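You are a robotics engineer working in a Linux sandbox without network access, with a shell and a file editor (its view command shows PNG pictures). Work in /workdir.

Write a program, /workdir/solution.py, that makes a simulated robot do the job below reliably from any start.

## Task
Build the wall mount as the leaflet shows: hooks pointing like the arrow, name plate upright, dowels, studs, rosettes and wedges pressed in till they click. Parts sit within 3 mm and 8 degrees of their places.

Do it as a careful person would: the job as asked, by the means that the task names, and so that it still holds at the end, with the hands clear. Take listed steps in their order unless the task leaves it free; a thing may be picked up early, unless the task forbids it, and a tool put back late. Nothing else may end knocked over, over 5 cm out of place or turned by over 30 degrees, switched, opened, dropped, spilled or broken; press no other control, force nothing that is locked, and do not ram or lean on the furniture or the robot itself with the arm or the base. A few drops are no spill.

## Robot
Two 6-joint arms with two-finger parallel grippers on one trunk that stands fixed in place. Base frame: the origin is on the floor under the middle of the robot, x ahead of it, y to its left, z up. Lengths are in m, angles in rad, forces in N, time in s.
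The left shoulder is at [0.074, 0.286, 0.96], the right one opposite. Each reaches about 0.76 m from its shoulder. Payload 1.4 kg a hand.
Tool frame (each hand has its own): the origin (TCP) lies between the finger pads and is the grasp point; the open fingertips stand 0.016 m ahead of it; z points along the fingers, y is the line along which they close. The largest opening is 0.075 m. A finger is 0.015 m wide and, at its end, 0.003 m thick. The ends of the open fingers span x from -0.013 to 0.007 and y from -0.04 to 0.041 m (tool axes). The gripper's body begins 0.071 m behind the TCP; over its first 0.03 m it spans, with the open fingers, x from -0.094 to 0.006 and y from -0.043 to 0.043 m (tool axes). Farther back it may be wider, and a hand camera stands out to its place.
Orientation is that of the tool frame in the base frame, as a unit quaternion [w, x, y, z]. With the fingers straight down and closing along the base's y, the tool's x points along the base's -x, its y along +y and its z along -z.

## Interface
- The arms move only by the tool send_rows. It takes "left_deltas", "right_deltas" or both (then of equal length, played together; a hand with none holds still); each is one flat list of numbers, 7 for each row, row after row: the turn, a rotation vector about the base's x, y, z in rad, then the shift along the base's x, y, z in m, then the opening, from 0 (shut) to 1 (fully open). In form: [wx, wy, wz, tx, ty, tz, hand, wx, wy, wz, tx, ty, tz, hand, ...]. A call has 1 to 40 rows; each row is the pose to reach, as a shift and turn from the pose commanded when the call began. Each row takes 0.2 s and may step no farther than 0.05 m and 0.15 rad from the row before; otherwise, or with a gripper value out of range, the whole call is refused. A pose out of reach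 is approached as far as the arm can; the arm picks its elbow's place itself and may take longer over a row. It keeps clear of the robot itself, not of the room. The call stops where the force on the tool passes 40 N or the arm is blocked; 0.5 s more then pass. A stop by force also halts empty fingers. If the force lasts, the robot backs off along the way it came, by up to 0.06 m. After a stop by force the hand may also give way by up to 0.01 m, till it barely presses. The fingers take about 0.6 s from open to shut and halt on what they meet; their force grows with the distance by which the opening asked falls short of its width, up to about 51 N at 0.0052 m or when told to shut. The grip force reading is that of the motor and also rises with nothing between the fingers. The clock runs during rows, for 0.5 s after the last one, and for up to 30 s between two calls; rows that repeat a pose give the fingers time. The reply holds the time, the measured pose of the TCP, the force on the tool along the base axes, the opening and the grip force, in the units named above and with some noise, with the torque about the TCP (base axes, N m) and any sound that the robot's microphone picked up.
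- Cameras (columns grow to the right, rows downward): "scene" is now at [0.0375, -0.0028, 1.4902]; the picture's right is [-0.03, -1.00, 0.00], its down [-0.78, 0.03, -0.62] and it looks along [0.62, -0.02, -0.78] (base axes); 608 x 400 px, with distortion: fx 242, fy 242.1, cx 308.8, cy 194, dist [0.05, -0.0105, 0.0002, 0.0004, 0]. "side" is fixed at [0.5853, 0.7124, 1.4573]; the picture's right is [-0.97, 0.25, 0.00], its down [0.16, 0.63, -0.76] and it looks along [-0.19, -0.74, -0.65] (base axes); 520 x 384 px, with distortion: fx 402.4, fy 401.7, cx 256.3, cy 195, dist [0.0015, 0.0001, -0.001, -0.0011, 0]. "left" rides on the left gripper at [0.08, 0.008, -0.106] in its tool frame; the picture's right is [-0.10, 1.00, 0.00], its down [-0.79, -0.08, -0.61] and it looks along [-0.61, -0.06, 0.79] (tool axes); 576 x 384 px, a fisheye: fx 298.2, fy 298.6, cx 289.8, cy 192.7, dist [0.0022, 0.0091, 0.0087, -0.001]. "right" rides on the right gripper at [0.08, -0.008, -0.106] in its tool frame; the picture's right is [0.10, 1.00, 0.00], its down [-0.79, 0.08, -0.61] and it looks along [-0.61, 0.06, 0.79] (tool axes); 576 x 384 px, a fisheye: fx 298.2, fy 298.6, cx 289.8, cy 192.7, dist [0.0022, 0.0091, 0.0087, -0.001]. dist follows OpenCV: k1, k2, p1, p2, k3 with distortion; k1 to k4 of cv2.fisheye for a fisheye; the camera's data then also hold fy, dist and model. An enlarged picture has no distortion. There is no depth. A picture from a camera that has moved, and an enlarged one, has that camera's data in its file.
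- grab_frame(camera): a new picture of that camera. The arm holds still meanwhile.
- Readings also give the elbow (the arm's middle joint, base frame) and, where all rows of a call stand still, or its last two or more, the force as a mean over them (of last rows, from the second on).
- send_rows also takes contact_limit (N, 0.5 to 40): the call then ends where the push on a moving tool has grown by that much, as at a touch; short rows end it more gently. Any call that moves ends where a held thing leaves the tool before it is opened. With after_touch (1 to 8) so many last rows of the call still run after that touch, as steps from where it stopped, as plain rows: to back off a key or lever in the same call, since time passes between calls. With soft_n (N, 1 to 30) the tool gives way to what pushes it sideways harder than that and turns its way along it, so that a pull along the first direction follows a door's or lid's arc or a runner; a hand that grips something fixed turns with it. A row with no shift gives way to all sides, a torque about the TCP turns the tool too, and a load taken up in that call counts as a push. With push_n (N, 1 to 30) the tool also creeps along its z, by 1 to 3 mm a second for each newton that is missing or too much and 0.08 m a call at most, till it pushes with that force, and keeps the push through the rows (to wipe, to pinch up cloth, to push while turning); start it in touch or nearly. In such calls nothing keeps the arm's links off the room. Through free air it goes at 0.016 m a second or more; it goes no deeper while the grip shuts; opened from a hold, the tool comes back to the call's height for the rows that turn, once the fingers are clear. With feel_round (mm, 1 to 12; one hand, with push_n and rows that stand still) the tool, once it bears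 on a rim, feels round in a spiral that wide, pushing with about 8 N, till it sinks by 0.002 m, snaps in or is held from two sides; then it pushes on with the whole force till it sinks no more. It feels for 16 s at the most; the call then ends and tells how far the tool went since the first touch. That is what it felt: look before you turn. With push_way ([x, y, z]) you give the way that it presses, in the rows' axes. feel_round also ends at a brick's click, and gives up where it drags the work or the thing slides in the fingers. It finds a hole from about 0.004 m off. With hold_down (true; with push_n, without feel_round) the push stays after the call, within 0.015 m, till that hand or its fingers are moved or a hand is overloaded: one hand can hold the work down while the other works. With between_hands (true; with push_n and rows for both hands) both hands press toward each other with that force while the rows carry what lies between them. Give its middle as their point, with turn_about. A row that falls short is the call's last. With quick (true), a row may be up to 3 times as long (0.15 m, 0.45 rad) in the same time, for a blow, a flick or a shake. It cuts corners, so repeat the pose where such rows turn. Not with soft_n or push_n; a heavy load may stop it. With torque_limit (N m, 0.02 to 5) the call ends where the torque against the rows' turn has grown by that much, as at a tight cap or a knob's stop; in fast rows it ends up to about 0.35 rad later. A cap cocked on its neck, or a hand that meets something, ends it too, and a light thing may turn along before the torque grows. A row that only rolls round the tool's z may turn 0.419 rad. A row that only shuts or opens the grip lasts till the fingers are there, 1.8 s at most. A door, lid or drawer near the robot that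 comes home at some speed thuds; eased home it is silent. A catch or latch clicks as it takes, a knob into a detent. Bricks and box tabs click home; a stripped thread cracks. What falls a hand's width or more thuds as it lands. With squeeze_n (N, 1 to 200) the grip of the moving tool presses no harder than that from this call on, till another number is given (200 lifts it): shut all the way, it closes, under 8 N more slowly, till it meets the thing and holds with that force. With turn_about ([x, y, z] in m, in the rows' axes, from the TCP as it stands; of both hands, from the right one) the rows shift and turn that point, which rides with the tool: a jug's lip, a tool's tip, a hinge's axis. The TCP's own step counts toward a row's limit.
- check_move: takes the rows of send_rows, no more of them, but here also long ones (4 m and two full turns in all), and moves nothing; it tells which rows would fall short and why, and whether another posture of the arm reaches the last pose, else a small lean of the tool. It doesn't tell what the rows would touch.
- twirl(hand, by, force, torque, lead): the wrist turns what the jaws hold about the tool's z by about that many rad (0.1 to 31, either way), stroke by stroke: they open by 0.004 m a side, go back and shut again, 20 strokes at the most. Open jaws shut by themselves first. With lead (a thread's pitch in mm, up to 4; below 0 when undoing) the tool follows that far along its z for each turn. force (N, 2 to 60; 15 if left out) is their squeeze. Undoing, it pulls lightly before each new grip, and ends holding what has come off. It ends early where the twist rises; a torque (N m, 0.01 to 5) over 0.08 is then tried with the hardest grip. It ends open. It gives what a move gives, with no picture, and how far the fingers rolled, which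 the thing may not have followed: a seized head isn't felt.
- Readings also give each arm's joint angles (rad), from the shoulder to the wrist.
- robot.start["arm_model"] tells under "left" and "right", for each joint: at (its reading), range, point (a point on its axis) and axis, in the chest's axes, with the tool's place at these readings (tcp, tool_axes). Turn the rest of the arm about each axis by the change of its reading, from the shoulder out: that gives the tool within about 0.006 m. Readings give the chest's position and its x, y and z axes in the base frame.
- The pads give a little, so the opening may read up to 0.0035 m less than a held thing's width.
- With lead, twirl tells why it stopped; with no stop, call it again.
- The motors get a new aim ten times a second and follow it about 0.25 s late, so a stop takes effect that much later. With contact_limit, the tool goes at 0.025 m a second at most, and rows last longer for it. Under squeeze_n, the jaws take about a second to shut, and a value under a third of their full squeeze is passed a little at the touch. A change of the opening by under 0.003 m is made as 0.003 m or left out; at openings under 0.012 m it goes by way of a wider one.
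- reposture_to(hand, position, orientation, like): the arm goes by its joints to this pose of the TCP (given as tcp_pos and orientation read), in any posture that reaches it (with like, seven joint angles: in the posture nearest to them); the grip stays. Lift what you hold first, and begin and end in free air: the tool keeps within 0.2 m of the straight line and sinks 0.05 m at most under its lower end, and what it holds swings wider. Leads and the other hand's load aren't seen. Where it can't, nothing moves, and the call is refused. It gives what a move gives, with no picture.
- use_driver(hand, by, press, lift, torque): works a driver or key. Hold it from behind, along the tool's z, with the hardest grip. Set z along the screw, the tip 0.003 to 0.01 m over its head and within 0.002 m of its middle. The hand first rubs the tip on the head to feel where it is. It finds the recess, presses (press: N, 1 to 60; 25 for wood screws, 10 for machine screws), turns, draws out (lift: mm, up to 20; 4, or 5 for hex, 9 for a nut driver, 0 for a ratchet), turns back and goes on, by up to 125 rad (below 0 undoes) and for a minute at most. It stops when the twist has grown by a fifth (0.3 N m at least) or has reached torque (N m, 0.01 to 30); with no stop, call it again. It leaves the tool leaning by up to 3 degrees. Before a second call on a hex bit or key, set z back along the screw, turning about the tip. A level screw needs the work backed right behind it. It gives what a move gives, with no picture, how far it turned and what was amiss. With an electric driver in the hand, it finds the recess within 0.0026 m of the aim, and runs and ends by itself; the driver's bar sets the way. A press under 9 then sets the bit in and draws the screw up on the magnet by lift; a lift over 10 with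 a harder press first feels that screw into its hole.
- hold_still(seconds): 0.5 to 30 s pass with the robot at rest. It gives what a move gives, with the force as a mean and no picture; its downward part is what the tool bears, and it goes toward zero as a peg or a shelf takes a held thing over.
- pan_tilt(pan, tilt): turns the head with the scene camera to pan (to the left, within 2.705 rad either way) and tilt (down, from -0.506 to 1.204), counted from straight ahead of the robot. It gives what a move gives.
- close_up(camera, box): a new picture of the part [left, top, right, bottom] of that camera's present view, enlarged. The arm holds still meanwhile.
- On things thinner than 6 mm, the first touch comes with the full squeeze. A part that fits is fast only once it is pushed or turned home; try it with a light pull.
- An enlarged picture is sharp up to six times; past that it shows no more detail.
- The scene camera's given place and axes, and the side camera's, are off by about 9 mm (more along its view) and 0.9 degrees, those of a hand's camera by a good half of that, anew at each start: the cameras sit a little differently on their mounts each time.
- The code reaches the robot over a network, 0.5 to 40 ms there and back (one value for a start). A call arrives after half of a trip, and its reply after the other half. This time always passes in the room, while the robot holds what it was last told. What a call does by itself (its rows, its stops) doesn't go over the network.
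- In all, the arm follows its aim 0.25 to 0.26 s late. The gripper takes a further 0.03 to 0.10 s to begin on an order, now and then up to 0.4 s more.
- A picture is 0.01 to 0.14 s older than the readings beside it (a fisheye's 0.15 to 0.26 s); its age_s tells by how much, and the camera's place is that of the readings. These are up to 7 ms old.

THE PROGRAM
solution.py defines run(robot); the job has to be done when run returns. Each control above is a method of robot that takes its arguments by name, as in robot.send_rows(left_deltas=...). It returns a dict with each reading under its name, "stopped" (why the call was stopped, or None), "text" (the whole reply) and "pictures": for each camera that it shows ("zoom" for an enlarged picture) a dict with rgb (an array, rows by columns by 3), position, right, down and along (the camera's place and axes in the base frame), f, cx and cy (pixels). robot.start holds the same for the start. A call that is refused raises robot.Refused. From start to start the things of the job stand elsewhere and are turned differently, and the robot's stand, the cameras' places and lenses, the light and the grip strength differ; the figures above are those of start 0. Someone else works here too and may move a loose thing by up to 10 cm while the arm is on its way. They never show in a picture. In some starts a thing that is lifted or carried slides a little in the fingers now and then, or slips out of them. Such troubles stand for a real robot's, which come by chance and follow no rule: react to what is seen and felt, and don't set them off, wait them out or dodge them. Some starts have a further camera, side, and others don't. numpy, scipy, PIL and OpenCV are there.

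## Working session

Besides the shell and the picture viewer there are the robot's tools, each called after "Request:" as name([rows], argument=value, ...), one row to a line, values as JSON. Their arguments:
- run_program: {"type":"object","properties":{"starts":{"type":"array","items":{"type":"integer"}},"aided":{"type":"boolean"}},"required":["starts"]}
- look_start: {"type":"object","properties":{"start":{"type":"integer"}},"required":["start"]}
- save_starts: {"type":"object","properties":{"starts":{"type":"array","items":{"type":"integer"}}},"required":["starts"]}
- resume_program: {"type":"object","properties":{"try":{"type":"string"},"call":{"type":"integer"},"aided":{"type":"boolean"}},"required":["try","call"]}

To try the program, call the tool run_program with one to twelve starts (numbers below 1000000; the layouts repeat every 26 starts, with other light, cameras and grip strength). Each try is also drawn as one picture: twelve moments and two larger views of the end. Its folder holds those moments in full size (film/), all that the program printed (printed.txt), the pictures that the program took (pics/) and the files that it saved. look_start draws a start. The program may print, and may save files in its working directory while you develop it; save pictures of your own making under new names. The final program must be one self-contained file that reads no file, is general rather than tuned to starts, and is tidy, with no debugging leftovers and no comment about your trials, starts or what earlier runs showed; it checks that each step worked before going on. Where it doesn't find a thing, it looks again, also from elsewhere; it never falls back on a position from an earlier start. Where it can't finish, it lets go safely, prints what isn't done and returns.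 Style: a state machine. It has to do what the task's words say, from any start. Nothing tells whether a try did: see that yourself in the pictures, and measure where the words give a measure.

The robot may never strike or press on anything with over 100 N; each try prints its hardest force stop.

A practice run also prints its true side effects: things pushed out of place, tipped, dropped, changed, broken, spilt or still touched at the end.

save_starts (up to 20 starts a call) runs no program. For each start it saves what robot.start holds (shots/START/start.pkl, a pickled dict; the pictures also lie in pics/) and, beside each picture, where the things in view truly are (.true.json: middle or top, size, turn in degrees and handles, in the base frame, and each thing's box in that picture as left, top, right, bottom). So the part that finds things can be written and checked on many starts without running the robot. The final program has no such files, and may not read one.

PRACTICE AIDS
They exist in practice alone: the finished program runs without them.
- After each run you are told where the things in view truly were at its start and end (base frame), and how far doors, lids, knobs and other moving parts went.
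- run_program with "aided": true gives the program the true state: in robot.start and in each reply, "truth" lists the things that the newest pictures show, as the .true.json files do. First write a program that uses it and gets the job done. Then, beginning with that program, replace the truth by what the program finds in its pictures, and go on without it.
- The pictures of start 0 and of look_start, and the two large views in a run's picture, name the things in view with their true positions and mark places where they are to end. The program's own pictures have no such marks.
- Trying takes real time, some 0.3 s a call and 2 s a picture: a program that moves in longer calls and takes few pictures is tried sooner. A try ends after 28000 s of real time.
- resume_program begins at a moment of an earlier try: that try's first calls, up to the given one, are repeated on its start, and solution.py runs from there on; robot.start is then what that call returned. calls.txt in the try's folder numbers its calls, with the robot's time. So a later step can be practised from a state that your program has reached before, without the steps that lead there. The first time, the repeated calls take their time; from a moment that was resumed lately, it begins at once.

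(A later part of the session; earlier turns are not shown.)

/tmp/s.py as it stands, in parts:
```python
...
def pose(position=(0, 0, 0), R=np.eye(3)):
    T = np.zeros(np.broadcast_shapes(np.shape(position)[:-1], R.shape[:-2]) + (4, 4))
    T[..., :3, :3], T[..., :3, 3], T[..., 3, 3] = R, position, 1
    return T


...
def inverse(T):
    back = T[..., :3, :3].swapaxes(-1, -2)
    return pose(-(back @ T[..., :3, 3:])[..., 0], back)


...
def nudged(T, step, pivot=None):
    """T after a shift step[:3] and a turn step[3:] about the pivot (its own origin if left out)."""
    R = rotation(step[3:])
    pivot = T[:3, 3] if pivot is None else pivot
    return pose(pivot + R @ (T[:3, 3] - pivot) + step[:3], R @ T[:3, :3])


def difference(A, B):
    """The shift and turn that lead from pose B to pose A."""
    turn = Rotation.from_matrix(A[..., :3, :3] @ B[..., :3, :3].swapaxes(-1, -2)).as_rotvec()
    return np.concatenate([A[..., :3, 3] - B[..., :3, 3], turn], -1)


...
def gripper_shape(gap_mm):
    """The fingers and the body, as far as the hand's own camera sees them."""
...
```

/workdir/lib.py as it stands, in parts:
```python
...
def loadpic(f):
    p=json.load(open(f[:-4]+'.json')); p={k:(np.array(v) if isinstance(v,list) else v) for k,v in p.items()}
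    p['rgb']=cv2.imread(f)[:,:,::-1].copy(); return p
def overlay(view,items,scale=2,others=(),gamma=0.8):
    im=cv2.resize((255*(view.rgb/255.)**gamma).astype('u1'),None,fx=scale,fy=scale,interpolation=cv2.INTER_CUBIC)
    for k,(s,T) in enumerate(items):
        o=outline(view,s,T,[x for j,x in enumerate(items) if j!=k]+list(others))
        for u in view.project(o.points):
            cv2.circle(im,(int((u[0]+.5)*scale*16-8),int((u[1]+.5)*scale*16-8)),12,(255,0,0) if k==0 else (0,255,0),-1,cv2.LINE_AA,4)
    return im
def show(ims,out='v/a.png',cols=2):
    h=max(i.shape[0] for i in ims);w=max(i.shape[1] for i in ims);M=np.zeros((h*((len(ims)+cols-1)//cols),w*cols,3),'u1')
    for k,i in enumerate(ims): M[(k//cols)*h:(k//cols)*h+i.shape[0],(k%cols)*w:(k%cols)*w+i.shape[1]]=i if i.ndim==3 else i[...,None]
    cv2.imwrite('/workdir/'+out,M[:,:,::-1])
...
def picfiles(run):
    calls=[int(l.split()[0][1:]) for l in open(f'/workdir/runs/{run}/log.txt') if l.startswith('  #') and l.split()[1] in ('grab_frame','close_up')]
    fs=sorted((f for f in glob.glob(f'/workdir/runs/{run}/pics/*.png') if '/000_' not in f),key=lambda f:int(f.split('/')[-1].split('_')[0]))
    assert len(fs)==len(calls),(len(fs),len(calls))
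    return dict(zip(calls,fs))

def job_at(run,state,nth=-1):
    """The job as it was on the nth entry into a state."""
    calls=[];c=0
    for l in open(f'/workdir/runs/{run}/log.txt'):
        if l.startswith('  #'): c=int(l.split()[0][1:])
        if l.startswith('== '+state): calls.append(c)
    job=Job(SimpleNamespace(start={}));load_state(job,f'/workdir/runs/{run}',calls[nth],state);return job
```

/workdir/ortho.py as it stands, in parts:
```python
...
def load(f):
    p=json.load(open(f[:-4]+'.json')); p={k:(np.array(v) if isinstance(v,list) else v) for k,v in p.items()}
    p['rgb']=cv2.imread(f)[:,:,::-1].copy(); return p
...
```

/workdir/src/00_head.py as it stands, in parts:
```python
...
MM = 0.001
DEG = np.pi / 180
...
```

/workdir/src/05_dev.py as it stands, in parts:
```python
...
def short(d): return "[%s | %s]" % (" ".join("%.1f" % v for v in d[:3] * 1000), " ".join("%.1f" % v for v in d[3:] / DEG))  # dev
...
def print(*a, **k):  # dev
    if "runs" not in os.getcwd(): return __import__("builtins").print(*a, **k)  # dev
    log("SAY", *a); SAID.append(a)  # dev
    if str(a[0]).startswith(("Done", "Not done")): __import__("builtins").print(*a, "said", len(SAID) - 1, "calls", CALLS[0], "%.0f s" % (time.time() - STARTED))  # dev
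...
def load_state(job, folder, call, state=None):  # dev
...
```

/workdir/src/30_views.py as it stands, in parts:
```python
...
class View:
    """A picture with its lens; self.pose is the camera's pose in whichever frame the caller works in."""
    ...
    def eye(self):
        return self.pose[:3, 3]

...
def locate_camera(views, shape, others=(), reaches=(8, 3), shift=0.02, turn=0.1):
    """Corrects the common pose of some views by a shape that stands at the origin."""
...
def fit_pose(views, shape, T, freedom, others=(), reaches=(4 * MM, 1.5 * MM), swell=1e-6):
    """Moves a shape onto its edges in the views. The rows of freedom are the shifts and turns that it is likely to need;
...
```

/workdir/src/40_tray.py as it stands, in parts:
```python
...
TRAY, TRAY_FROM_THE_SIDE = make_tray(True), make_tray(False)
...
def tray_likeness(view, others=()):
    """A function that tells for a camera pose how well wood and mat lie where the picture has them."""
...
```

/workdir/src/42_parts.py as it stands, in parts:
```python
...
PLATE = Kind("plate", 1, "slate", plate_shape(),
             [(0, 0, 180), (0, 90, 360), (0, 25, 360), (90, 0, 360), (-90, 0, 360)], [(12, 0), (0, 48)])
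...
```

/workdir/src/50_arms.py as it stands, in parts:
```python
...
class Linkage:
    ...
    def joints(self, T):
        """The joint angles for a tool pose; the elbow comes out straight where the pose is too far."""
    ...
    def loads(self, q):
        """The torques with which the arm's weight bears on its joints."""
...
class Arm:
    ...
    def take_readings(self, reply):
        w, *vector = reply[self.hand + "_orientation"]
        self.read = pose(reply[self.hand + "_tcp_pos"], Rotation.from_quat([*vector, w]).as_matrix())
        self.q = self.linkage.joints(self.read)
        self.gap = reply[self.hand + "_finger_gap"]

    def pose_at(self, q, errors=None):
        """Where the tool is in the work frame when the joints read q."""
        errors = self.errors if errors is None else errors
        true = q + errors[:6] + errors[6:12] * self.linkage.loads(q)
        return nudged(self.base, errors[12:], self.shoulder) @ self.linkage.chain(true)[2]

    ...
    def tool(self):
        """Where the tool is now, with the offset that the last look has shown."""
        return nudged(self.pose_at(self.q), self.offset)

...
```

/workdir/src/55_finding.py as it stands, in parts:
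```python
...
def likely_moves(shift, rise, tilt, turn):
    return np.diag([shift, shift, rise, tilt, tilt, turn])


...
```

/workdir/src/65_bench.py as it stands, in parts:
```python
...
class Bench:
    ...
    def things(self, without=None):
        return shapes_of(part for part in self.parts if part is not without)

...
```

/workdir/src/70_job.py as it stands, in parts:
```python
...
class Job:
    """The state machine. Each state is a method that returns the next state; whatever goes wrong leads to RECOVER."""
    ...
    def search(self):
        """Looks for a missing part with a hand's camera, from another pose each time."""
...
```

View /workdir/v/a.png

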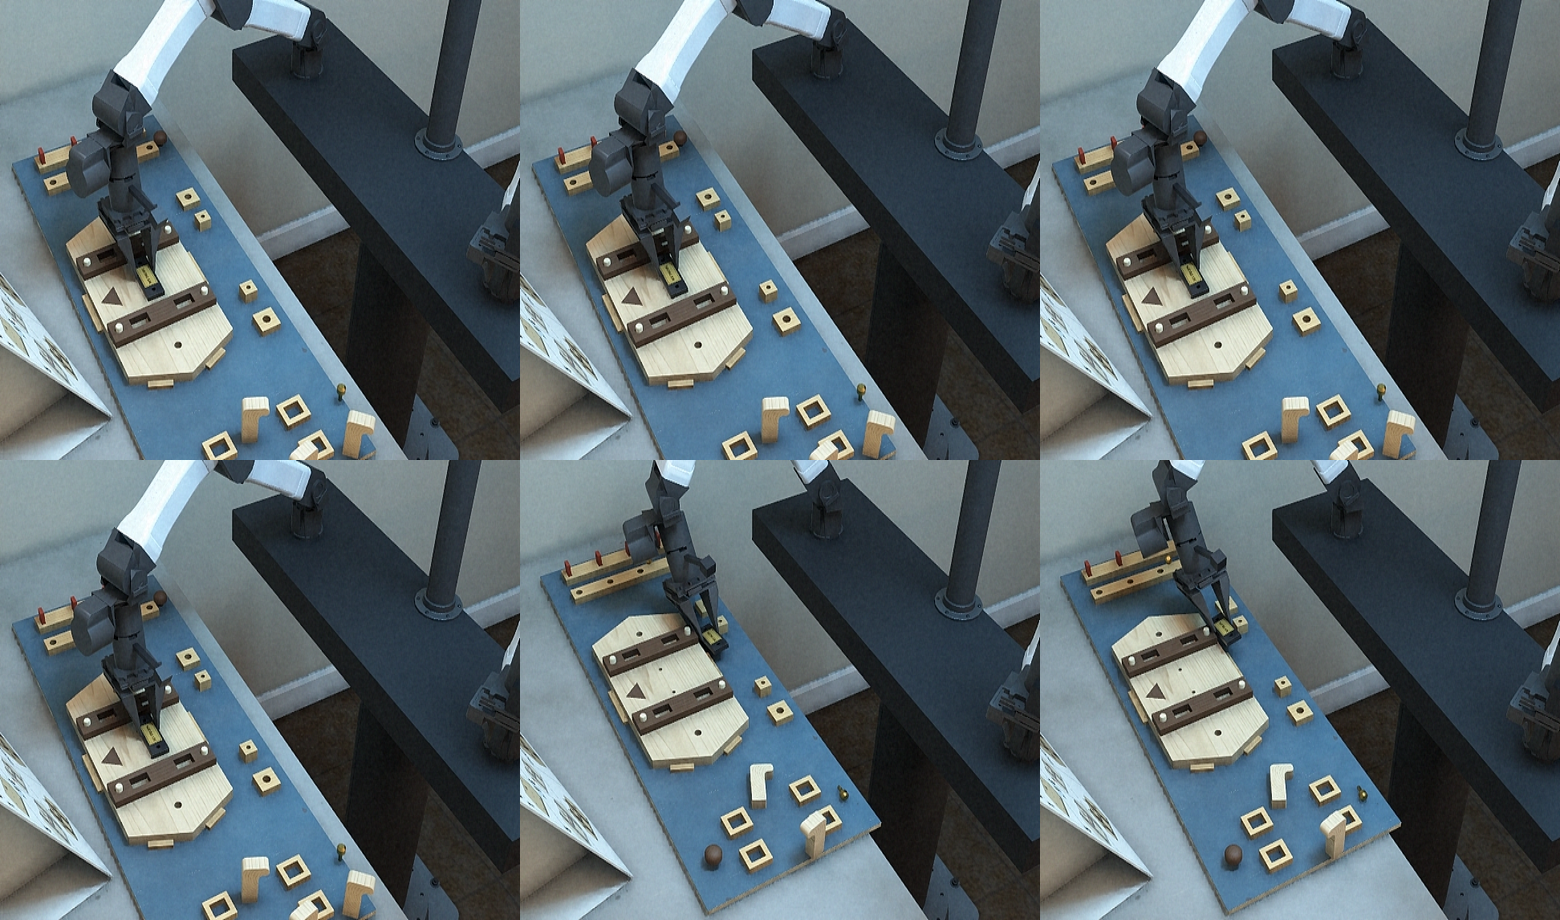

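```bash
cd /workdir; python3 - <<'E'
import cv2,numpy as np,glob
ims=[]
for k,c in((1,'side'),(5,'side'),(1,'scene'),(5,'scene')):
    im=cv2.imread(f'/workdir/runs/034_start25/peek_{k}_{c}.png');print(im.shape)
    if c=='side': h,w=im.shape[:2]; im=im[int(h*.1):int(h*.85),:int(w*.65)]
    im=(255*(im/255.)**.7).astype('u1')
    ims.append(cv2.resize(im,(720,700),interpolation=cv2.INTER_CUBIC))
cv2.imwrite('/workdir/v/a.png',np.vstack([np.hstack(ims[:2]),np.hstack(ims[2:])]))
E
grep PEEK runs/034_start25/log.txt | cut -c400-1000
```

```text
(385, 520, 3)
(385, 520, 3)
(397, 608, 3)
(397, 608, 3)
[0.5489, -0.0678, 0.7886] ; right_orientation: [-0.093, 0.705, 0.703, 0.031] ; right_wrist_force: [4.0, -0.8, 6.6] ; right_mean force: [3.72, -0.05, 6.37] ; right_ft_torque: [-0.23, 0.12, 0.03] ; right_finger_gap: 0.0309 ; right_grip_force: 51.0 ; right_joint angles: [0.307, 1.347, 0.0, 0.466, 1.358, 1.375, 1.878] ; right_elbow: [0.3238, -0.216, 1.0181] ; right joints allow a turn about the tool's z of: [0.175, 0.0] ; chest position: [-0.0001, -0.0, 0.96] ; chest axes: [[1.0, 0.0, 0.0001], [0.0, 1.0, 0.0], [-0.0001, 0.0, 1.0]] ; head pan, tilt: [
tion: [-0.094, 0.705, 0.702, 0.032] ; right_wrist_force: [-3.7, -1.3, 1.3] ; right_ft_torque: [-0.01, -0.03, -0.05] ; right_finger_gap: 0.0309 ; right_grip_force: 50.8 ; right_joint angles: [0.307, 1.335, 0.0, 0.473, 1.363, 1.374, 1.88] ; right_elbow: [0.324, -0.2159, 1.0221] ; right joints allow a turn about the tool's z of: [0.175, 0.0] ; chest position: [-0.0, -0.0, 0.96] ; chest axes: [[1.0, 0.0, 0.0], [0.0, 1.0, 0.0], [0.0, 0.0, 1.0]] ; head pan, tilt: [0.0, 1.0] ; stopped in row 10 (right hand): the force on the tool changed by as much as
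.5502, -0.0655, 0.7905] ; right_orientation: [-0.095, 0.705, 0.702, 0.033] ; right_wrist_force: [3.8, 0.6, 3.9] ; right_mean force: [1.91, -1.71, 8.06] ; right_ft_torque: [-0.12, 0.08, 0.02] ; right_finger_gap: 0.0309 ; right_grip_force: 51.1 ; right_joint angles: [0.311, 1.384, 0.0, 0.384, 1.401, 1.374, 1.881] ; right_elbow: [0.326, -0.2151, 1.0091] ; right joints allow a turn about the tool's z of: [0.175, 0.0] ; chest position: [-0.0, -0.0, 0.96] ; chest axes: [[1.0, 0.0, 0.0001], [0.0, 1.0, 0.0], [-0.0001, 0.0, 1.0]] ; head pan, tilt: [0.0, 1
.5502, -0.0655, 0.7905] ; right_orientation: [-0.094, 0.705, 0.702, 0.032] ; right_wrist_force: [2.7, 1.2, 2.7] ; right_mean force: [3.18, 0.35, 2.69] ; right_ft_torque: [-0.09, 0.06, 0.03] ; right_finger_gap: 0.0309 ; right_grip_force: 51.3 ; right_joint angles: [0.311, 1.384, 0.0, 0.384, 1.401, 1.374, 1.881] ; right_elbow: [0.326, -0.2151, 1.0091] ; right joints allow a turn about the tool's z of: [0.175, 0.0] ; chest position: [-0.0, -0.0, 0.96] ; chest axes: [[1.0, 0.0, 0.0], [0.0, 1.0, 0.0], [0.0, 0.0, 1.0]] ; head pan, tilt: [0.0, 1.0]
entation: [-0.111, 0.691, 0.7, 0.141] ; right_wrist_force: [-0.8, 0.9, 1.6] ; right_ft_torque: [0.02, -0.06, 0.0] ; right_finger_gap: 0.0311 ; right_grip_force: 50.9 ; right_joint angles: [-0.162, 0.679, 0.0, 1.632, 0.848, 1.21, 1.393] ; right_elbow: [0.2431, -0.33, 1.1651] ; right joints allow a turn about the tool's z of: [0.524, -3.665] ; chest position: [-0.0, -0.0, 0.96] ; chest axes: [[1.0, 0.0, 0.0], [0.0, 1.0, 0.0], [0.0, 0.0, 1.0]] ; head pan, tilt: [0.0, 1.0] ; heard: thud ; stops so far: 1, the hardest at 54 N ; stopped in row 16 (right 
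, -0.2649, 0.8251] ; right_orientation: [-0.169, 0.697, 0.694, 0.07] ; right_wrist_force: [-6.1, 0.0, -0.7] ; right_mean force: [-6.78, 1.2, -1.0] ; right_ft_torque: [0.04, 0.1, -0.01] ; right_finger_gap: 0.0311 ; right_grip_force: 51.1 ; right_joint angles: [-0.159, 0.684, 0.0, 1.653, 1.004, 1.258, 1.386] ; right_elbow: [0.2441, -0.3301, 1.1651] ; right joints allow a turn about the tool's z of: [0.524, -3.665] ; chest position: [-0.0001, -0.0, 0.96] ; chest axes: [[1.0, 0.0, 0.0001], [0.0, 1.0, 0.0], [-0.0001, 0.0, 1.0]] ; head pan, tilt: [0.0,
```

View /workdir/v/a.png

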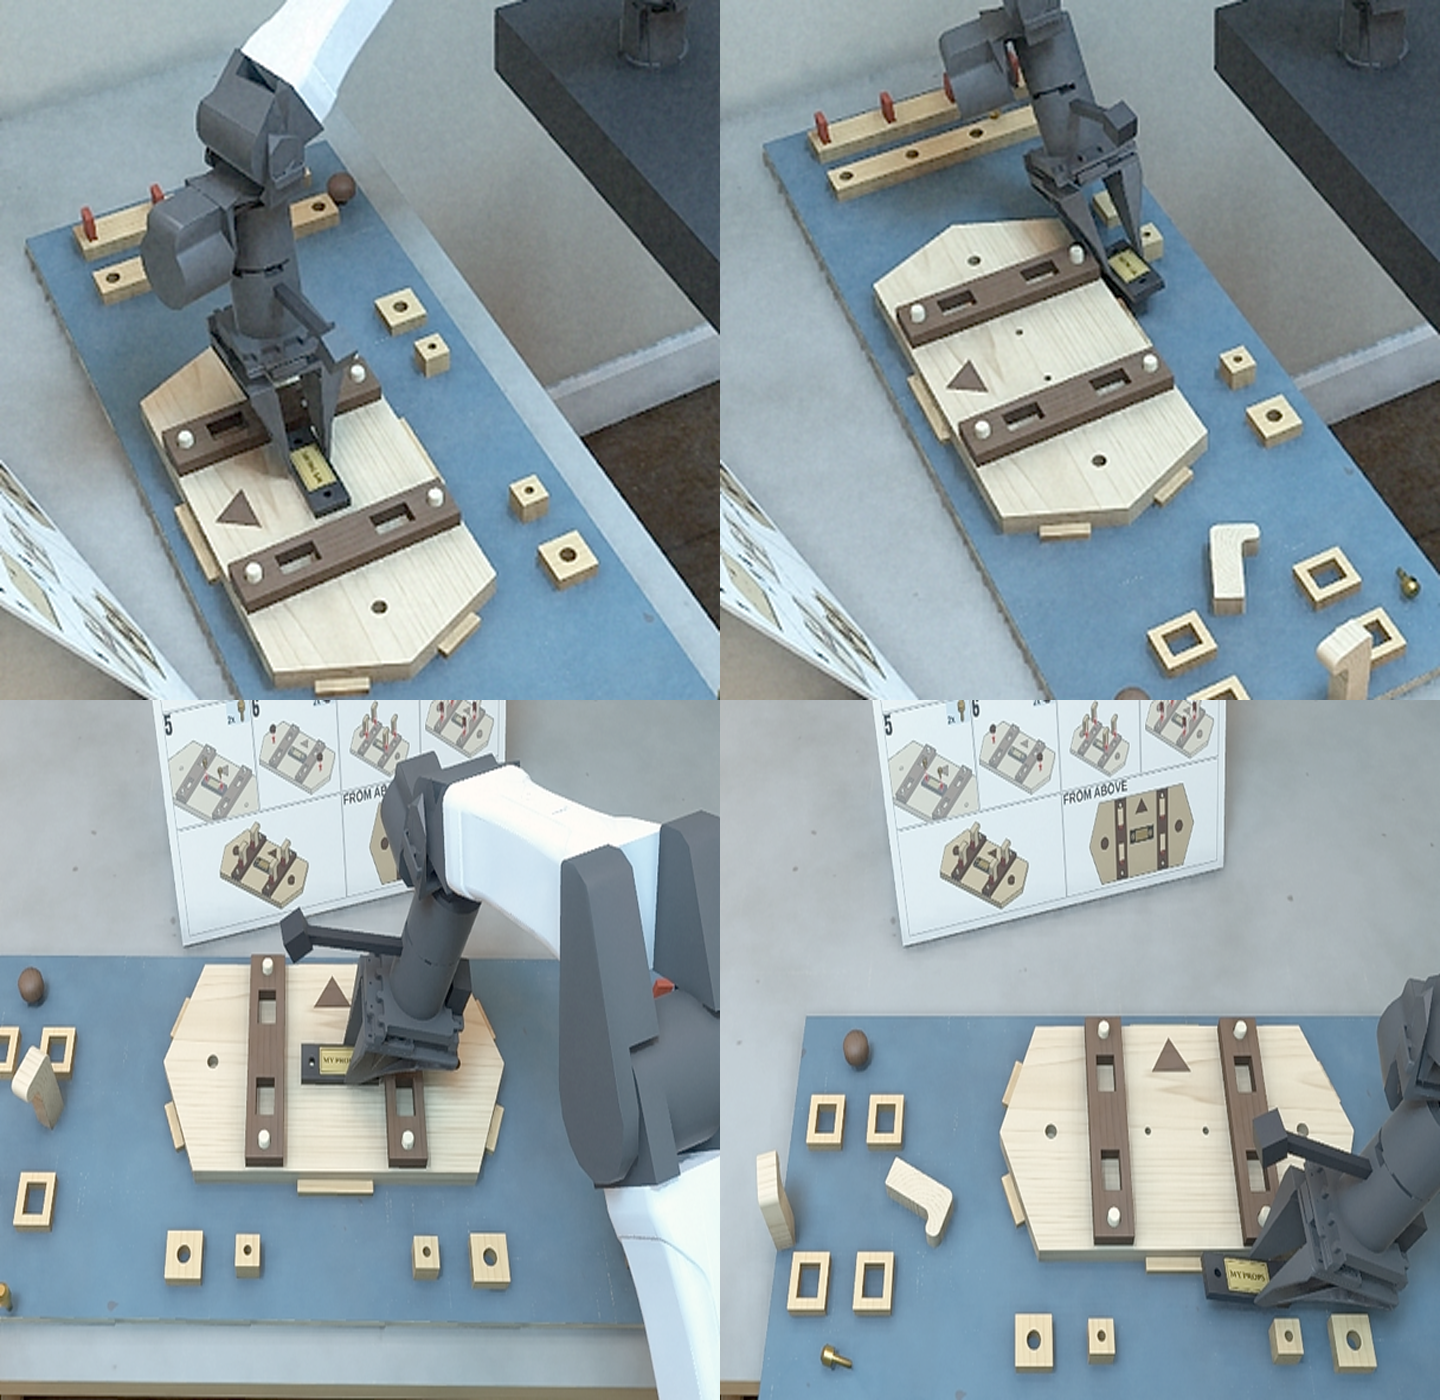

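```bash
cd /workdir; ls runs/034_start25/pics | tail -40 | tr '\n' ' '; cat src/30_views.py | sed -n 1,224p
```

```text
311_right.json 311_right.png 312_zoom.json 312_zoom.png 314_zoom.json 314_zoom.png 315_zoom.json 315_zoom.png 316_right.json 316_right.png 317_zoom.json 317_zoom.png 319_zoom.json 319_zoom.png 320_zoom.json 320_zoom.png 322_zoom.json 322_zoom.png 323_zoom.json 323_zoom.png 325_zoom.json 325_zoom.png 326_zoom.json 326_zoom.png 328_zoom.json 328_zoom.png 329_zoom.json 329_zoom.png 331_zoom.json 331_zoom.png 332_zoom.json 332_zoom.png # ---------------------------------------------------------------- pictures

Outline = namedtuple("Outline", "points out contour bright")
LINEAR = (np.arange(256, dtype=np.float32) / 255) ** 2.2


class View:
    """A picture with its lens; self.pose is the camera's pose in whichever frame the caller works in."""

    def __init__(self, picture):
        self.rgb = picture["rgb"]
        self.size = np.array(self.rgb.shape[1::-1])
        self.focal = np.array([picture["f"], picture.get("fy", picture["f"])])
        self.middle = np.array([picture["cx"], picture["cy"]]) - 0.5
        self.fisheye = picture.get("model") == "fisheye"
        self.bend = np.asarray(picture.get("dist", np.zeros(5)), float)
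        axes = np.column_stack([picture[k] for k in ("right", "down", "along")])
        self.told = pose(picture["position"], Rotation.from_matrix(axes).as_matrix())
        self.pose = self.told.copy()
        self.blurs = {}
        self.faint = 0.15
        self.shot, self.picture = CALLS[0], {k: v for k, v in picture.items() if k != "rgb"}  # dev

    @property
    def eye(self):
        return self.pose[:3, 3]

    def project(self, points, camera=None):
        camera = self.pose if camera is None else camera
        v = (np.asarray(points) - camera[:3, 3]) @ camera[:3, :3]
        k = self.bend
        if self.fisheye:
            off = np.maximum(np.hypot(v[..., 0], v[..., 1]), 1e-12)
            angle = np.minimum(np.arctan2(off, v[..., 2]), 1.5)
            s = angle * angle
            flat = v[..., :2] * (angle * (1 + s * (k[0] + s * (k[1] + s * (k[2] + s * k[3])))) / off)[..., None]
        else:
            flat = v[..., :2] / np.maximum(v[..., 2:], 1e-4)
            if k.any():
                s = np.minimum((flat * flat).sum(-1, keepdims=True), 3)
                flat = flat * (1 + s * (k[0] + s * k[1]))
        return flat * self.focal + self.middle

    def scale_at(self, point):
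        """Pixels to the metre at a point's distance."""
        ray = point - self.eye
        return self.focal[0] / (np.linalg.norm(ray) if self.fisheye else ray @ self.pose[:3, 2])

    def holds(self, pixels, border=3):
        return ((pixels > border) & (pixels < self.size - 1 - border)).all(-1)

    def light(self):
        """The picture in linear light, brightened if it is dark."""
        light = LINEAR[self.rgb]
        return light / np.float32(np.clip(np.percentile(light[::5, ::5], 97) / 0.7, 0.25, 1))

    def blurred(self, sigma):
        if sigma not in self.blurs:
            self.blurs[sigma] = cv2.GaussianBlur(self.light, (0, 0), sigma)
        return self.blurs[sigma]


def sample(image, pixels):
    """The image at the given pixel places, interpolated."""
    flat = np.asarray(pixels, np.float32).reshape(-1, 2)
    padded = np.vstack([flat, np.zeros((-len(flat) % 256 + 256, 2), np.float32)]).reshape(-1, 256, 2)
    values = cv2.remap(image, padded, None, cv2.INTER_LINEAR, borderMode=cv2.BORDER_REPLICATE)
    return values.reshape((-1,) + image.shape[2:])[:len(flat)].reshape(np.shape(pixels)[:-1] + image.shape[2:])


def painted(view, shape, T, canvas=None, value=1):
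    """A picture that holds the value wherever the shape covers the view."""
    canvas = np.zeros(view.rgb.shape[:2], np.uint8) if canvas is None else canvas
    for solid in shape.solids:
        pixels = np.clip(view.project(apply(T, solid.corners)), -5000, 5000)
        cv2.fillConvexPoly(canvas, cv2.convexHull((pixels * 8).round().astype(np.int32)), value, shift=3)
    return canvas


def mosaic(views, xs, ys, grain=0.6 * MM):
    """Joins views that share one eye into a view straight down, over these ranges of the plane z = 0."""
    eye = views[0].eye
    x, y = np.meshgrid(np.arange(xs[1], xs[0], -grain), np.arange(ys[1], ys[0], -grain), indexing="ij")
    spots = np.stack([x, y, np.zeros_like(x)], -1)[::8, ::8]
    rgb, depth = np.zeros((len(spots) * 8 - 8, spots.shape[1] * 8 - 8, 3), np.uint8), 0
    grid = np.stack(np.meshgrid(np.arange(rgb.shape[1]), np.arange(rgb.shape[0])), -1).astype(np.float32) / 8
    for view in views:
        pixels = cv2.remap(view.project(spots).astype(np.float32), grid, None, cv2.INTER_LINEAR)
        inside = np.minimum(pixels, view.size - 1 - pixels).min(-1) * view.focal[0] ** 3
        piece = cv2.remap(view.rgb, pixels, None, cv2.INTER_CUBIC)
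        shared = (np.minimum(inside, depth) > 0)[::6, ::6]
        shared &= piece[::6, ::6, 1] > 10
        gain = np.median(rgb[::6, ::6][shared] / (piece[::6, ::6][shared] + 0.5), axis=0) if shared.any() else 1
        rgb[inside > depth] = np.minimum(piece[inside > depth] * gain, 255)
        depth = np.maximum(depth, inside)
    return View({"rgb": rgb, "f": eye[2] / grain, "cx": (ys[1] - eye[1]) / grain + 0.5,
                 "cy": (xs[1] - eye[0]) / grain + 0.5, "position": eye, "right": -EY, "down": -EX, "along": -EZ})


def outline(view, shape, T, others=(), grow=0.5 * MM):
    """The edges of a shape at pose T that the view shows past the other (shape, pose) pairs."""
    seen = shape.seen_from(apply(inverse(T), view.eye))
    points, out = apply(T, seen[:, :3]), seen[:, 3:6] @ T[:3, :3].T
    keep = view.holds(view.project(points))
    for other, place in others:
        back = inverse(place)
        keep[keep] = ~other.hides(apply(back, view.eye), apply(back, points[keep]), grow)
    return Outline(points[keep], out[keep], seen[keep, 6] > 0, seen[keep, 7])


def share_shown(view, shape, T, others):
    """The share of a shape's edges that the view shows past the others."""
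    return len(outline(view, shape, T, others).points) / len(shape.seen_from(apply(inverse(T), view.eye)))


class EdgeMatch:
    """For each point of an outline, the steps in the picture that lie across it within some pixels."""

    def __init__(self, view, line, reach):
        self.view, self.line, self.reach = view, line, reach
        self.pixels = view.project(line.points)
        rays = unit(line.points - view.eye)
        along = unit(view.project(line.points + np.cross(rays, line.out) * 1e-4) - self.pixels)
        across = np.c_[-along[:, 1], along[:, 0]]
        outward = view.project(line.points + line.out * 1e-4) - self.pixels
        self.across = across * np.where((across * outward).sum(1) < 0, -1, 1)[:, None]
        stride = max(1, round(reach / 8))
        count = int(np.ceil(reach / stride)) + 2
        offsets = np.arange(-count, count + 1) * stride
        places = (self.pixels[:, None, None] + self.across[:, None, None] * offsets[:, None, None]
                  + along[:, None, None] * np.array([-1.0, 0, 1])[:, None] * stride)
        colours = sample(view.blurred(0.6 * stride), places).mean(2)
        slope = colours[:, 2:] - colours[:, :-2]
        size = np.linalg.norm(slope, axis=2)
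        before, here, after = size[:, :-2], size[:, 1:-1], size[:, 2:]
        peak = (here > before) & (here >= after)
        peak &= line.bright[:, None] * slope[:, 1:-1, :2].sum(2) <= 0
        self.places = offsets[2:-2] + stride * np.where(
            peak, 0.5 * (before - after) / np.minimum(before - 2 * here + after, -1e-6), 0)
        contrast = here / (np.linalg.norm(colours[:, 2:-2], axis=2) + 0.02)
        self.strength = np.where(peak, contrast ** 2 / (contrast ** 2 + view.faint ** 2), 0)

    def offsets(self, pixels):
        return ((pixels - self.pixels) * self.across).sum(1)

    def nearest(self, offsets, spread):
        """The best step for each point that now lies at these offsets, and how much it counts."""
        weight = self.strength / (1 + ((self.places - offsets[:, None]) / (spread * self.reach)) ** 2) ** 2
        rows, best = np.arange(len(weight)), weight.argmax(1)
        return self.places[rows, best], weight[rows, best]


def fit_edges(matches, locate, prior, spreads, start=None):
    """Finds the parameters for which locate(match, parameters) puts the outlines on their steps.

    prior holds the parameters' standard deviations; spreads are the tolerances of the rounds, as shares of
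    the reach. Returns the parameters, their information and each point's support.
    """
    x = np.zeros(len(prior)) if start is None else start.copy()
    base = [m.offsets(locate(m, x)) for m in matches]
    slopes = np.vstack([np.column_stack([(m.offsets(locate(m, x + step)) - b) / step.sum()
                                         for step in np.diag(prior * 0.01)]) for m, b in zip(matches, base)])
    reaches = np.concatenate([np.full(len(m.pixels), m.reach) for m in matches])
    for spread in spreads:
        offsets = [m.offsets(locate(m, x)) for m in matches]
        aims, weights = map(np.concatenate, zip(*[m.nearest(o, spread) for m, o in zip(matches, offsets)]))
        trust = weights / (spread * reaches) ** 2
        information = slopes.T @ (slopes * trust[:, None])
        pull = slopes.T @ (trust * (aims - np.concatenate(offsets)))
        x = x + np.linalg.solve(information + np.diag(prior ** -2.0), pull - x / prior ** 2)
    return x, information, weights


def locate_camera(views, shape, others=(), reaches=(8, 3), shift=0.02, turn=0.1):
    """Corrects the common pose of some views by a shape that stands at the origin."""
    start = views[0].pose
    prior = np.repeat([shift, turn], 3)
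    x = np.zeros(6)
    for reach in reaches:
        lines = [outline(view, shape, np.eye(4), others, 1.5 * MM) for view in views]
        if min(len(line.points) for line in lines) < 8:
            return np.zeros((6, 6)), np.zeros(1)
        matches = [EdgeMatch(view, line, reach) for view, line in zip(views, lines)]
        x, information, weights = fit_edges(
            matches, lambda m, step: m.view.project(m.line.points, nudged(start, step)), prior,
            np.geomspace(0.8, max(0.9 / reach, 0.25), 6), x)
        for view in views:
            view.pose = nudged(start, x)
    return information, weights


def fit_pose(views, shape, T, freedom, others=(), reaches=(4 * MM, 1.5 * MM), swell=1e-6):
    """Moves a shape onto its edges in the views. The rows of freedom are the shifts and turns that it is likely to need;
    swell is how much larger or smaller it may seem all round. Returns the pose and the edges' support."""
    x, weights = np.zeros(len(freedom) + 1), np.zeros(1)
    pivot = apply(T, shape.middle)

    def locate(match, step):
        points = apply(nudged(T, step[1:] @ freedom, pivot) @ back, match.line.points)
        return match.view.project(points + match.line.out * match.line.contour[:, None] * step[0] * swell)

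    for reach in reaches:
        now = nudged(T, x[1:] @ freedom, pivot)
        pixels = [max(2.0, reach * view.scale_at(pivot)) for view in views]
        lines = [outline(view, shape, now, others) for view in views]
        matches = [EdgeMatch(view, line, p) for view, line, p in zip(views, lines, pixels) if len(line.points) >= 8]
        if not matches:
            return T, np.zeros(1)
        back = inverse(now)
        x, _, weights = fit_edges(matches, locate, np.ones(len(x)), np.geomspace(0.8, 0.35, 5), x)
    return nudged(T, x[1:] @ freedom, pivot), weights


def search(score, spread, rounds=8, count=150):
    """The parameters with the best score, by drawing samples and narrowing in on the best of them."""
    random = np.random.default_rng(0)
    mean, covariance = np.zeros(len(spread)), np.diag(spread ** 2)
    for _ in range(rounds):
        tries = random.multivariate_normal(mean, covariance, count, method="cholesky")
        scores = np.array([score(x) - 0.01 * ((x / spread) ** 2).sum() for x in tries])
        best = tries[np.argsort(-scores)[:count // 8]]
        mean, covariance = best.mean(0), 0.7 * np.cov(best.T) + 0.15 * covariance
    return mean, score(mean)
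```

```bash
cd /workdir; cat > exp/t25.py <<'E'
from lib import *
j=job_at('033_start25','ALIGN',0)
calls=[];c=0
j=Job(SimpleNamespace(start={}));load_state(j,'/workdir/runs/033_start25',275,'ALIGN')
a=j.rig.arms[1]
ims=[]
for n in (315,320,323,326,329):
    v=View(loadpic(f'/workdir/runs/034_start25/pics/{n}_zoom.png'));v.pose=j.rig.head.pose
    T,w=fit_pose([v],TRAY,np.eye(4),likely_moves(15*MM,1e-6,1e-6,2*DEG),(),(20*MM,8*MM,4*MM,2*MM))
    print(n,short(difference(T,np.eye(4))),w.mean())
    ims.append(overlay(v,[(TRAY,T)],1))
for n in (311,316):
    v=View(loadpic(f'/workdir/runs/034_start25/pics/{n}_right.png'))
    print(n,json.load(open(f'/workdir/runs/034_start25/pics/{n}_right.json')))
show(ims[:4])
for p,o in (([0.5489,-0.0678,0.7886],[-0.093,0.705,0.703,0.031]),):
    a.take_readings({'right_tcp_pos':p,'right_orientation':o,'right_finger_gap':.03});print(a.q,a.pose_at(a.q)[:3,3], a.pose_at(np.array([0.307,1.347,0.466,1.358,1.375,1.878]))[:3,3])
E
timeout 300 ./py exp/t25.py
```

```text
315 [0.0 0.1 -0.0 | -0.0 0.0 0.0] 0.5187334320972251
320 [-0.0 0.1 -0.0 | -0.0 0.0 0.0] 0.5111137637926177
323 [0.0 0.1 -0.0 | -0.0 0.0 0.0] 0.506067785297718
326 [0.0 0.1 -0.0 | -0.0 0.0 0.0] 0.5063667714648831
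329 [4.5 -1.8 0.0 | -0.0 0.0 -0.5] 0.044340701256330085
311 {'position': [0.5404, -0.0092, 0.9181], 'right': [0.9918, 0.1011, -0.0773], 'down': [0.1255, -0.8745, 0.4686], 'along': [-0.0203, -0.4744, -0.88], 'f': 298.2, 'cx': 289.8, 'cy': 192.7, 'fy': 298.6, 'dist': [0.0022, 0.0091, 0.0087, -0.001], 'model': 'fisheye', 'age_s': 0.206}
316 {'position': [0.5513, -0.0084, 0.9068], 'right': [0.9927, 0.1006, -0.0674], 'down': [0.1204, -0.882, 0.4556], 'along': [-0.0136, -0.4604, -0.8876], 'f': 298.2, 'cx': 289.8, 'cy': 192.7, 'fy': 298.6, 'dist': [0.0022, 0.0091, 0.0087, -0.001], 'model': 'fisheye', 'age_s': 0.217}
[0.3077 1.3522 0.4558 1.3642 1.3769 1.8784] [ 0.0083 -0.0126  0.0394] [ 0.0083 -0.0127  0.0397]
```

View /workdir/v/a.png

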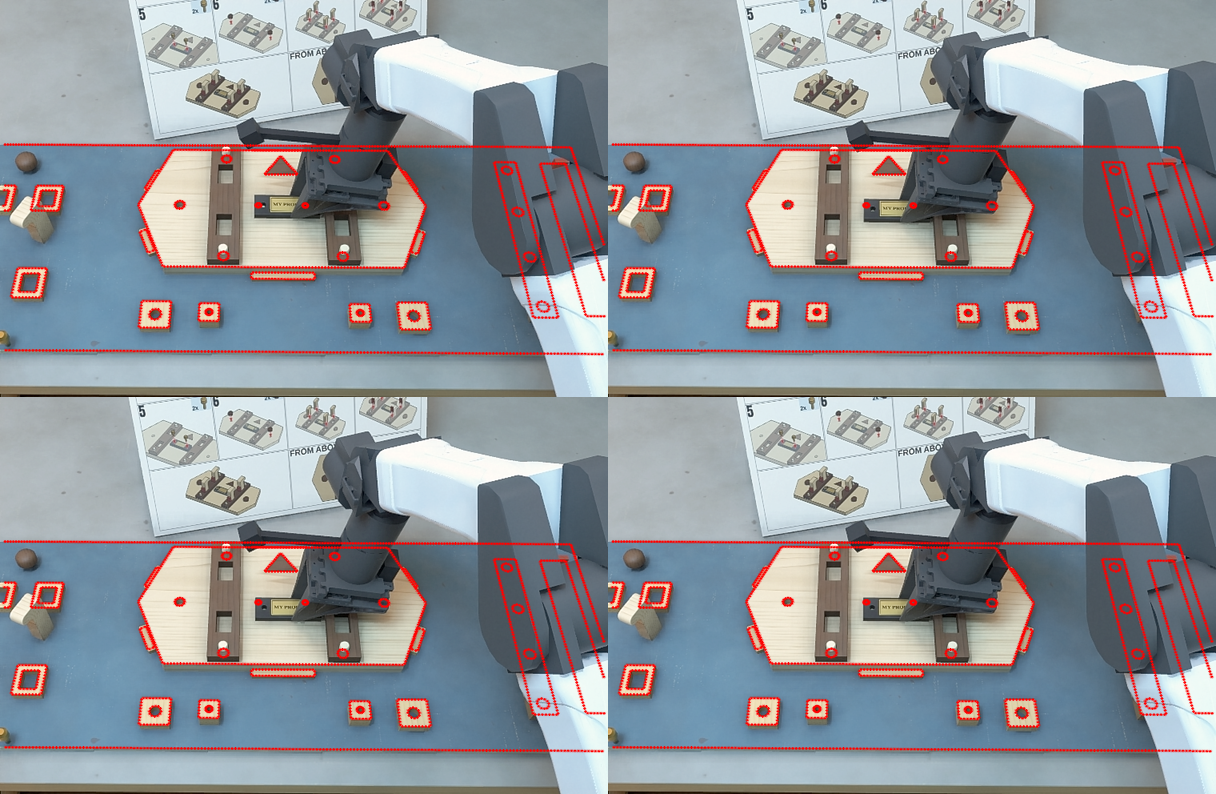

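```bash
cd /workdir; cat > exp/t25.py <<'E'
from lib import *
j=Job(SimpleNamespace(start={}));load_state(j,'/workdir/runs/033_start25',275,'ALIGN')
a=j.rig.arms[1]
print('errors',a.errors[:12]/DEG,a.errors[12:15]/MM,a.errors[15:]/DEG,len(a.sightings))
P=picfiles('033_start25')
nominal=None
ims=[]
for f in (P[272],P[276],P[279],'/workdir/runs/034_start25/pics/316_right.png',P[287]):
    v=View(loadpic(f))
    if nominal is None:
        pass
    # told camera -> read pose
    M=inverse(a.read)@View(loadpic(P[276])).told
    read=v.told@inverse(M); q=a.linkage.joints(read); tool=a.pose_at(q); expected=tool@a.mount
    carried=[(gripper_shape(31),np.eye(4)),(PLATE.shape,j.held)]
    likeness=tray_likeness(v,[(s,tool@T) for s,T in carried]);v.pose=expected
    v.pose=nudged(expected,search(lambda x: likeness(nudged(expected,x)),np.repeat([0.008,0.03],3))[0])
    others=[*j.bench.things(j.part),*((s,v.pose@inverse(a.mount)@T) for s,T in carried)]
    info,w=locate_camera([v],TRAY,others,(8,4,2.5),0.01,0.05)
    seen=v.pose@inverse(a.mount)
    print(f[-22:],'q',q,'tool',tool[:3,3]/MM,'off',short(difference(seen,tool)),round(w.mean(),2),len(w),'sd',np.sqrt(np.diag(np.linalg.inv(info)))*1000, 'loads',a.linkage.loads(q))
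    ims.append(overlay(v,[(TRAY,np.eye(4))],1,others))
show(ims)
E
timeout 300 ./py exp/t25.py
```

```text
errors [-0.3916  1.0919 -0.1603 -5.7044 -0.0299  0.0952  0.      0.0282  0.076   0.2753  0.8927 -0.    ] [-25.3713   9.5941  34.8822] [-0.4638 -1.6248 -0.0486] 43
t25/pics/305_right.png q [0.5894 1.0637 1.1056 1.2166 1.4464 0.6249] tool [-179.7805   17.3847   19.4879] off [-2.3 12.9 2.2 | 0.8 -0.0 1.2] 0.22 520 sd [0.2032 0.429  0.4563 0.6129 1.3657 1.1244] loads [ 0.     11.9097  4.5594 -0.3021  0.0547 -0.    ]
t25/pics/310_right.png q [0.3135 1.2326 0.6422 1.3078 1.3893 1.8834] tool [ -3.2974 -14.853   51.8176] off [-5.2 -3.2 -0.6 | -0.1 0.5 -0.1] 0.85 329 sd [0.257  0.2533 0.109  1.1539 0.9874 0.7653] loads [ 0.     13.0616  5.1293 -0.0512  0.082  -0.    ]
t25/pics/313_right.png q [0.3063 1.3811 0.42   1.4046 1.3786 1.8754] tool [  2.8754 -15.51    32.8194] off [-4.3 -3.6 12.0 | 0.8 -2.3 -0.1] 0.84 351 sd [0.2453 0.2347 0.0996 1.026  0.9611 0.7599] loads [ 0.     13.3687  5.1112 -0.0797  0.0867 -0.    ]
t25/pics/316_right.png q [0.308  1.3439 0.4713 1.3557 1.377  1.8788] tool [  8.0768 -12.5262  39.807 ] off [-13.7 -7.1 -1.1 | 0.0 0.4 -0.2] 0.84 346 sd [0.2325 0.2183 0.0972 1.0088 0.9156 0.7372] loads [ 0.     13.3474  5.1546 -0.0365  0.0876 -0.    ]
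t25/pics/321_right.png q [ 0.1982  0.9617  1.2443  1.1573  1.6722 -0.8426] tool [ -89.1041 -218.2756   35.818 ] off [2.0 2.2 -0.2 | 0.5 -0.1 0.1] 0.88 389 sd [0.2004 0.1808 0.1255 1.0387 0.8178 0.4783] loads [ 0.     11.4128  4.5165 -0.2749 -0.0449  0.    ]
```

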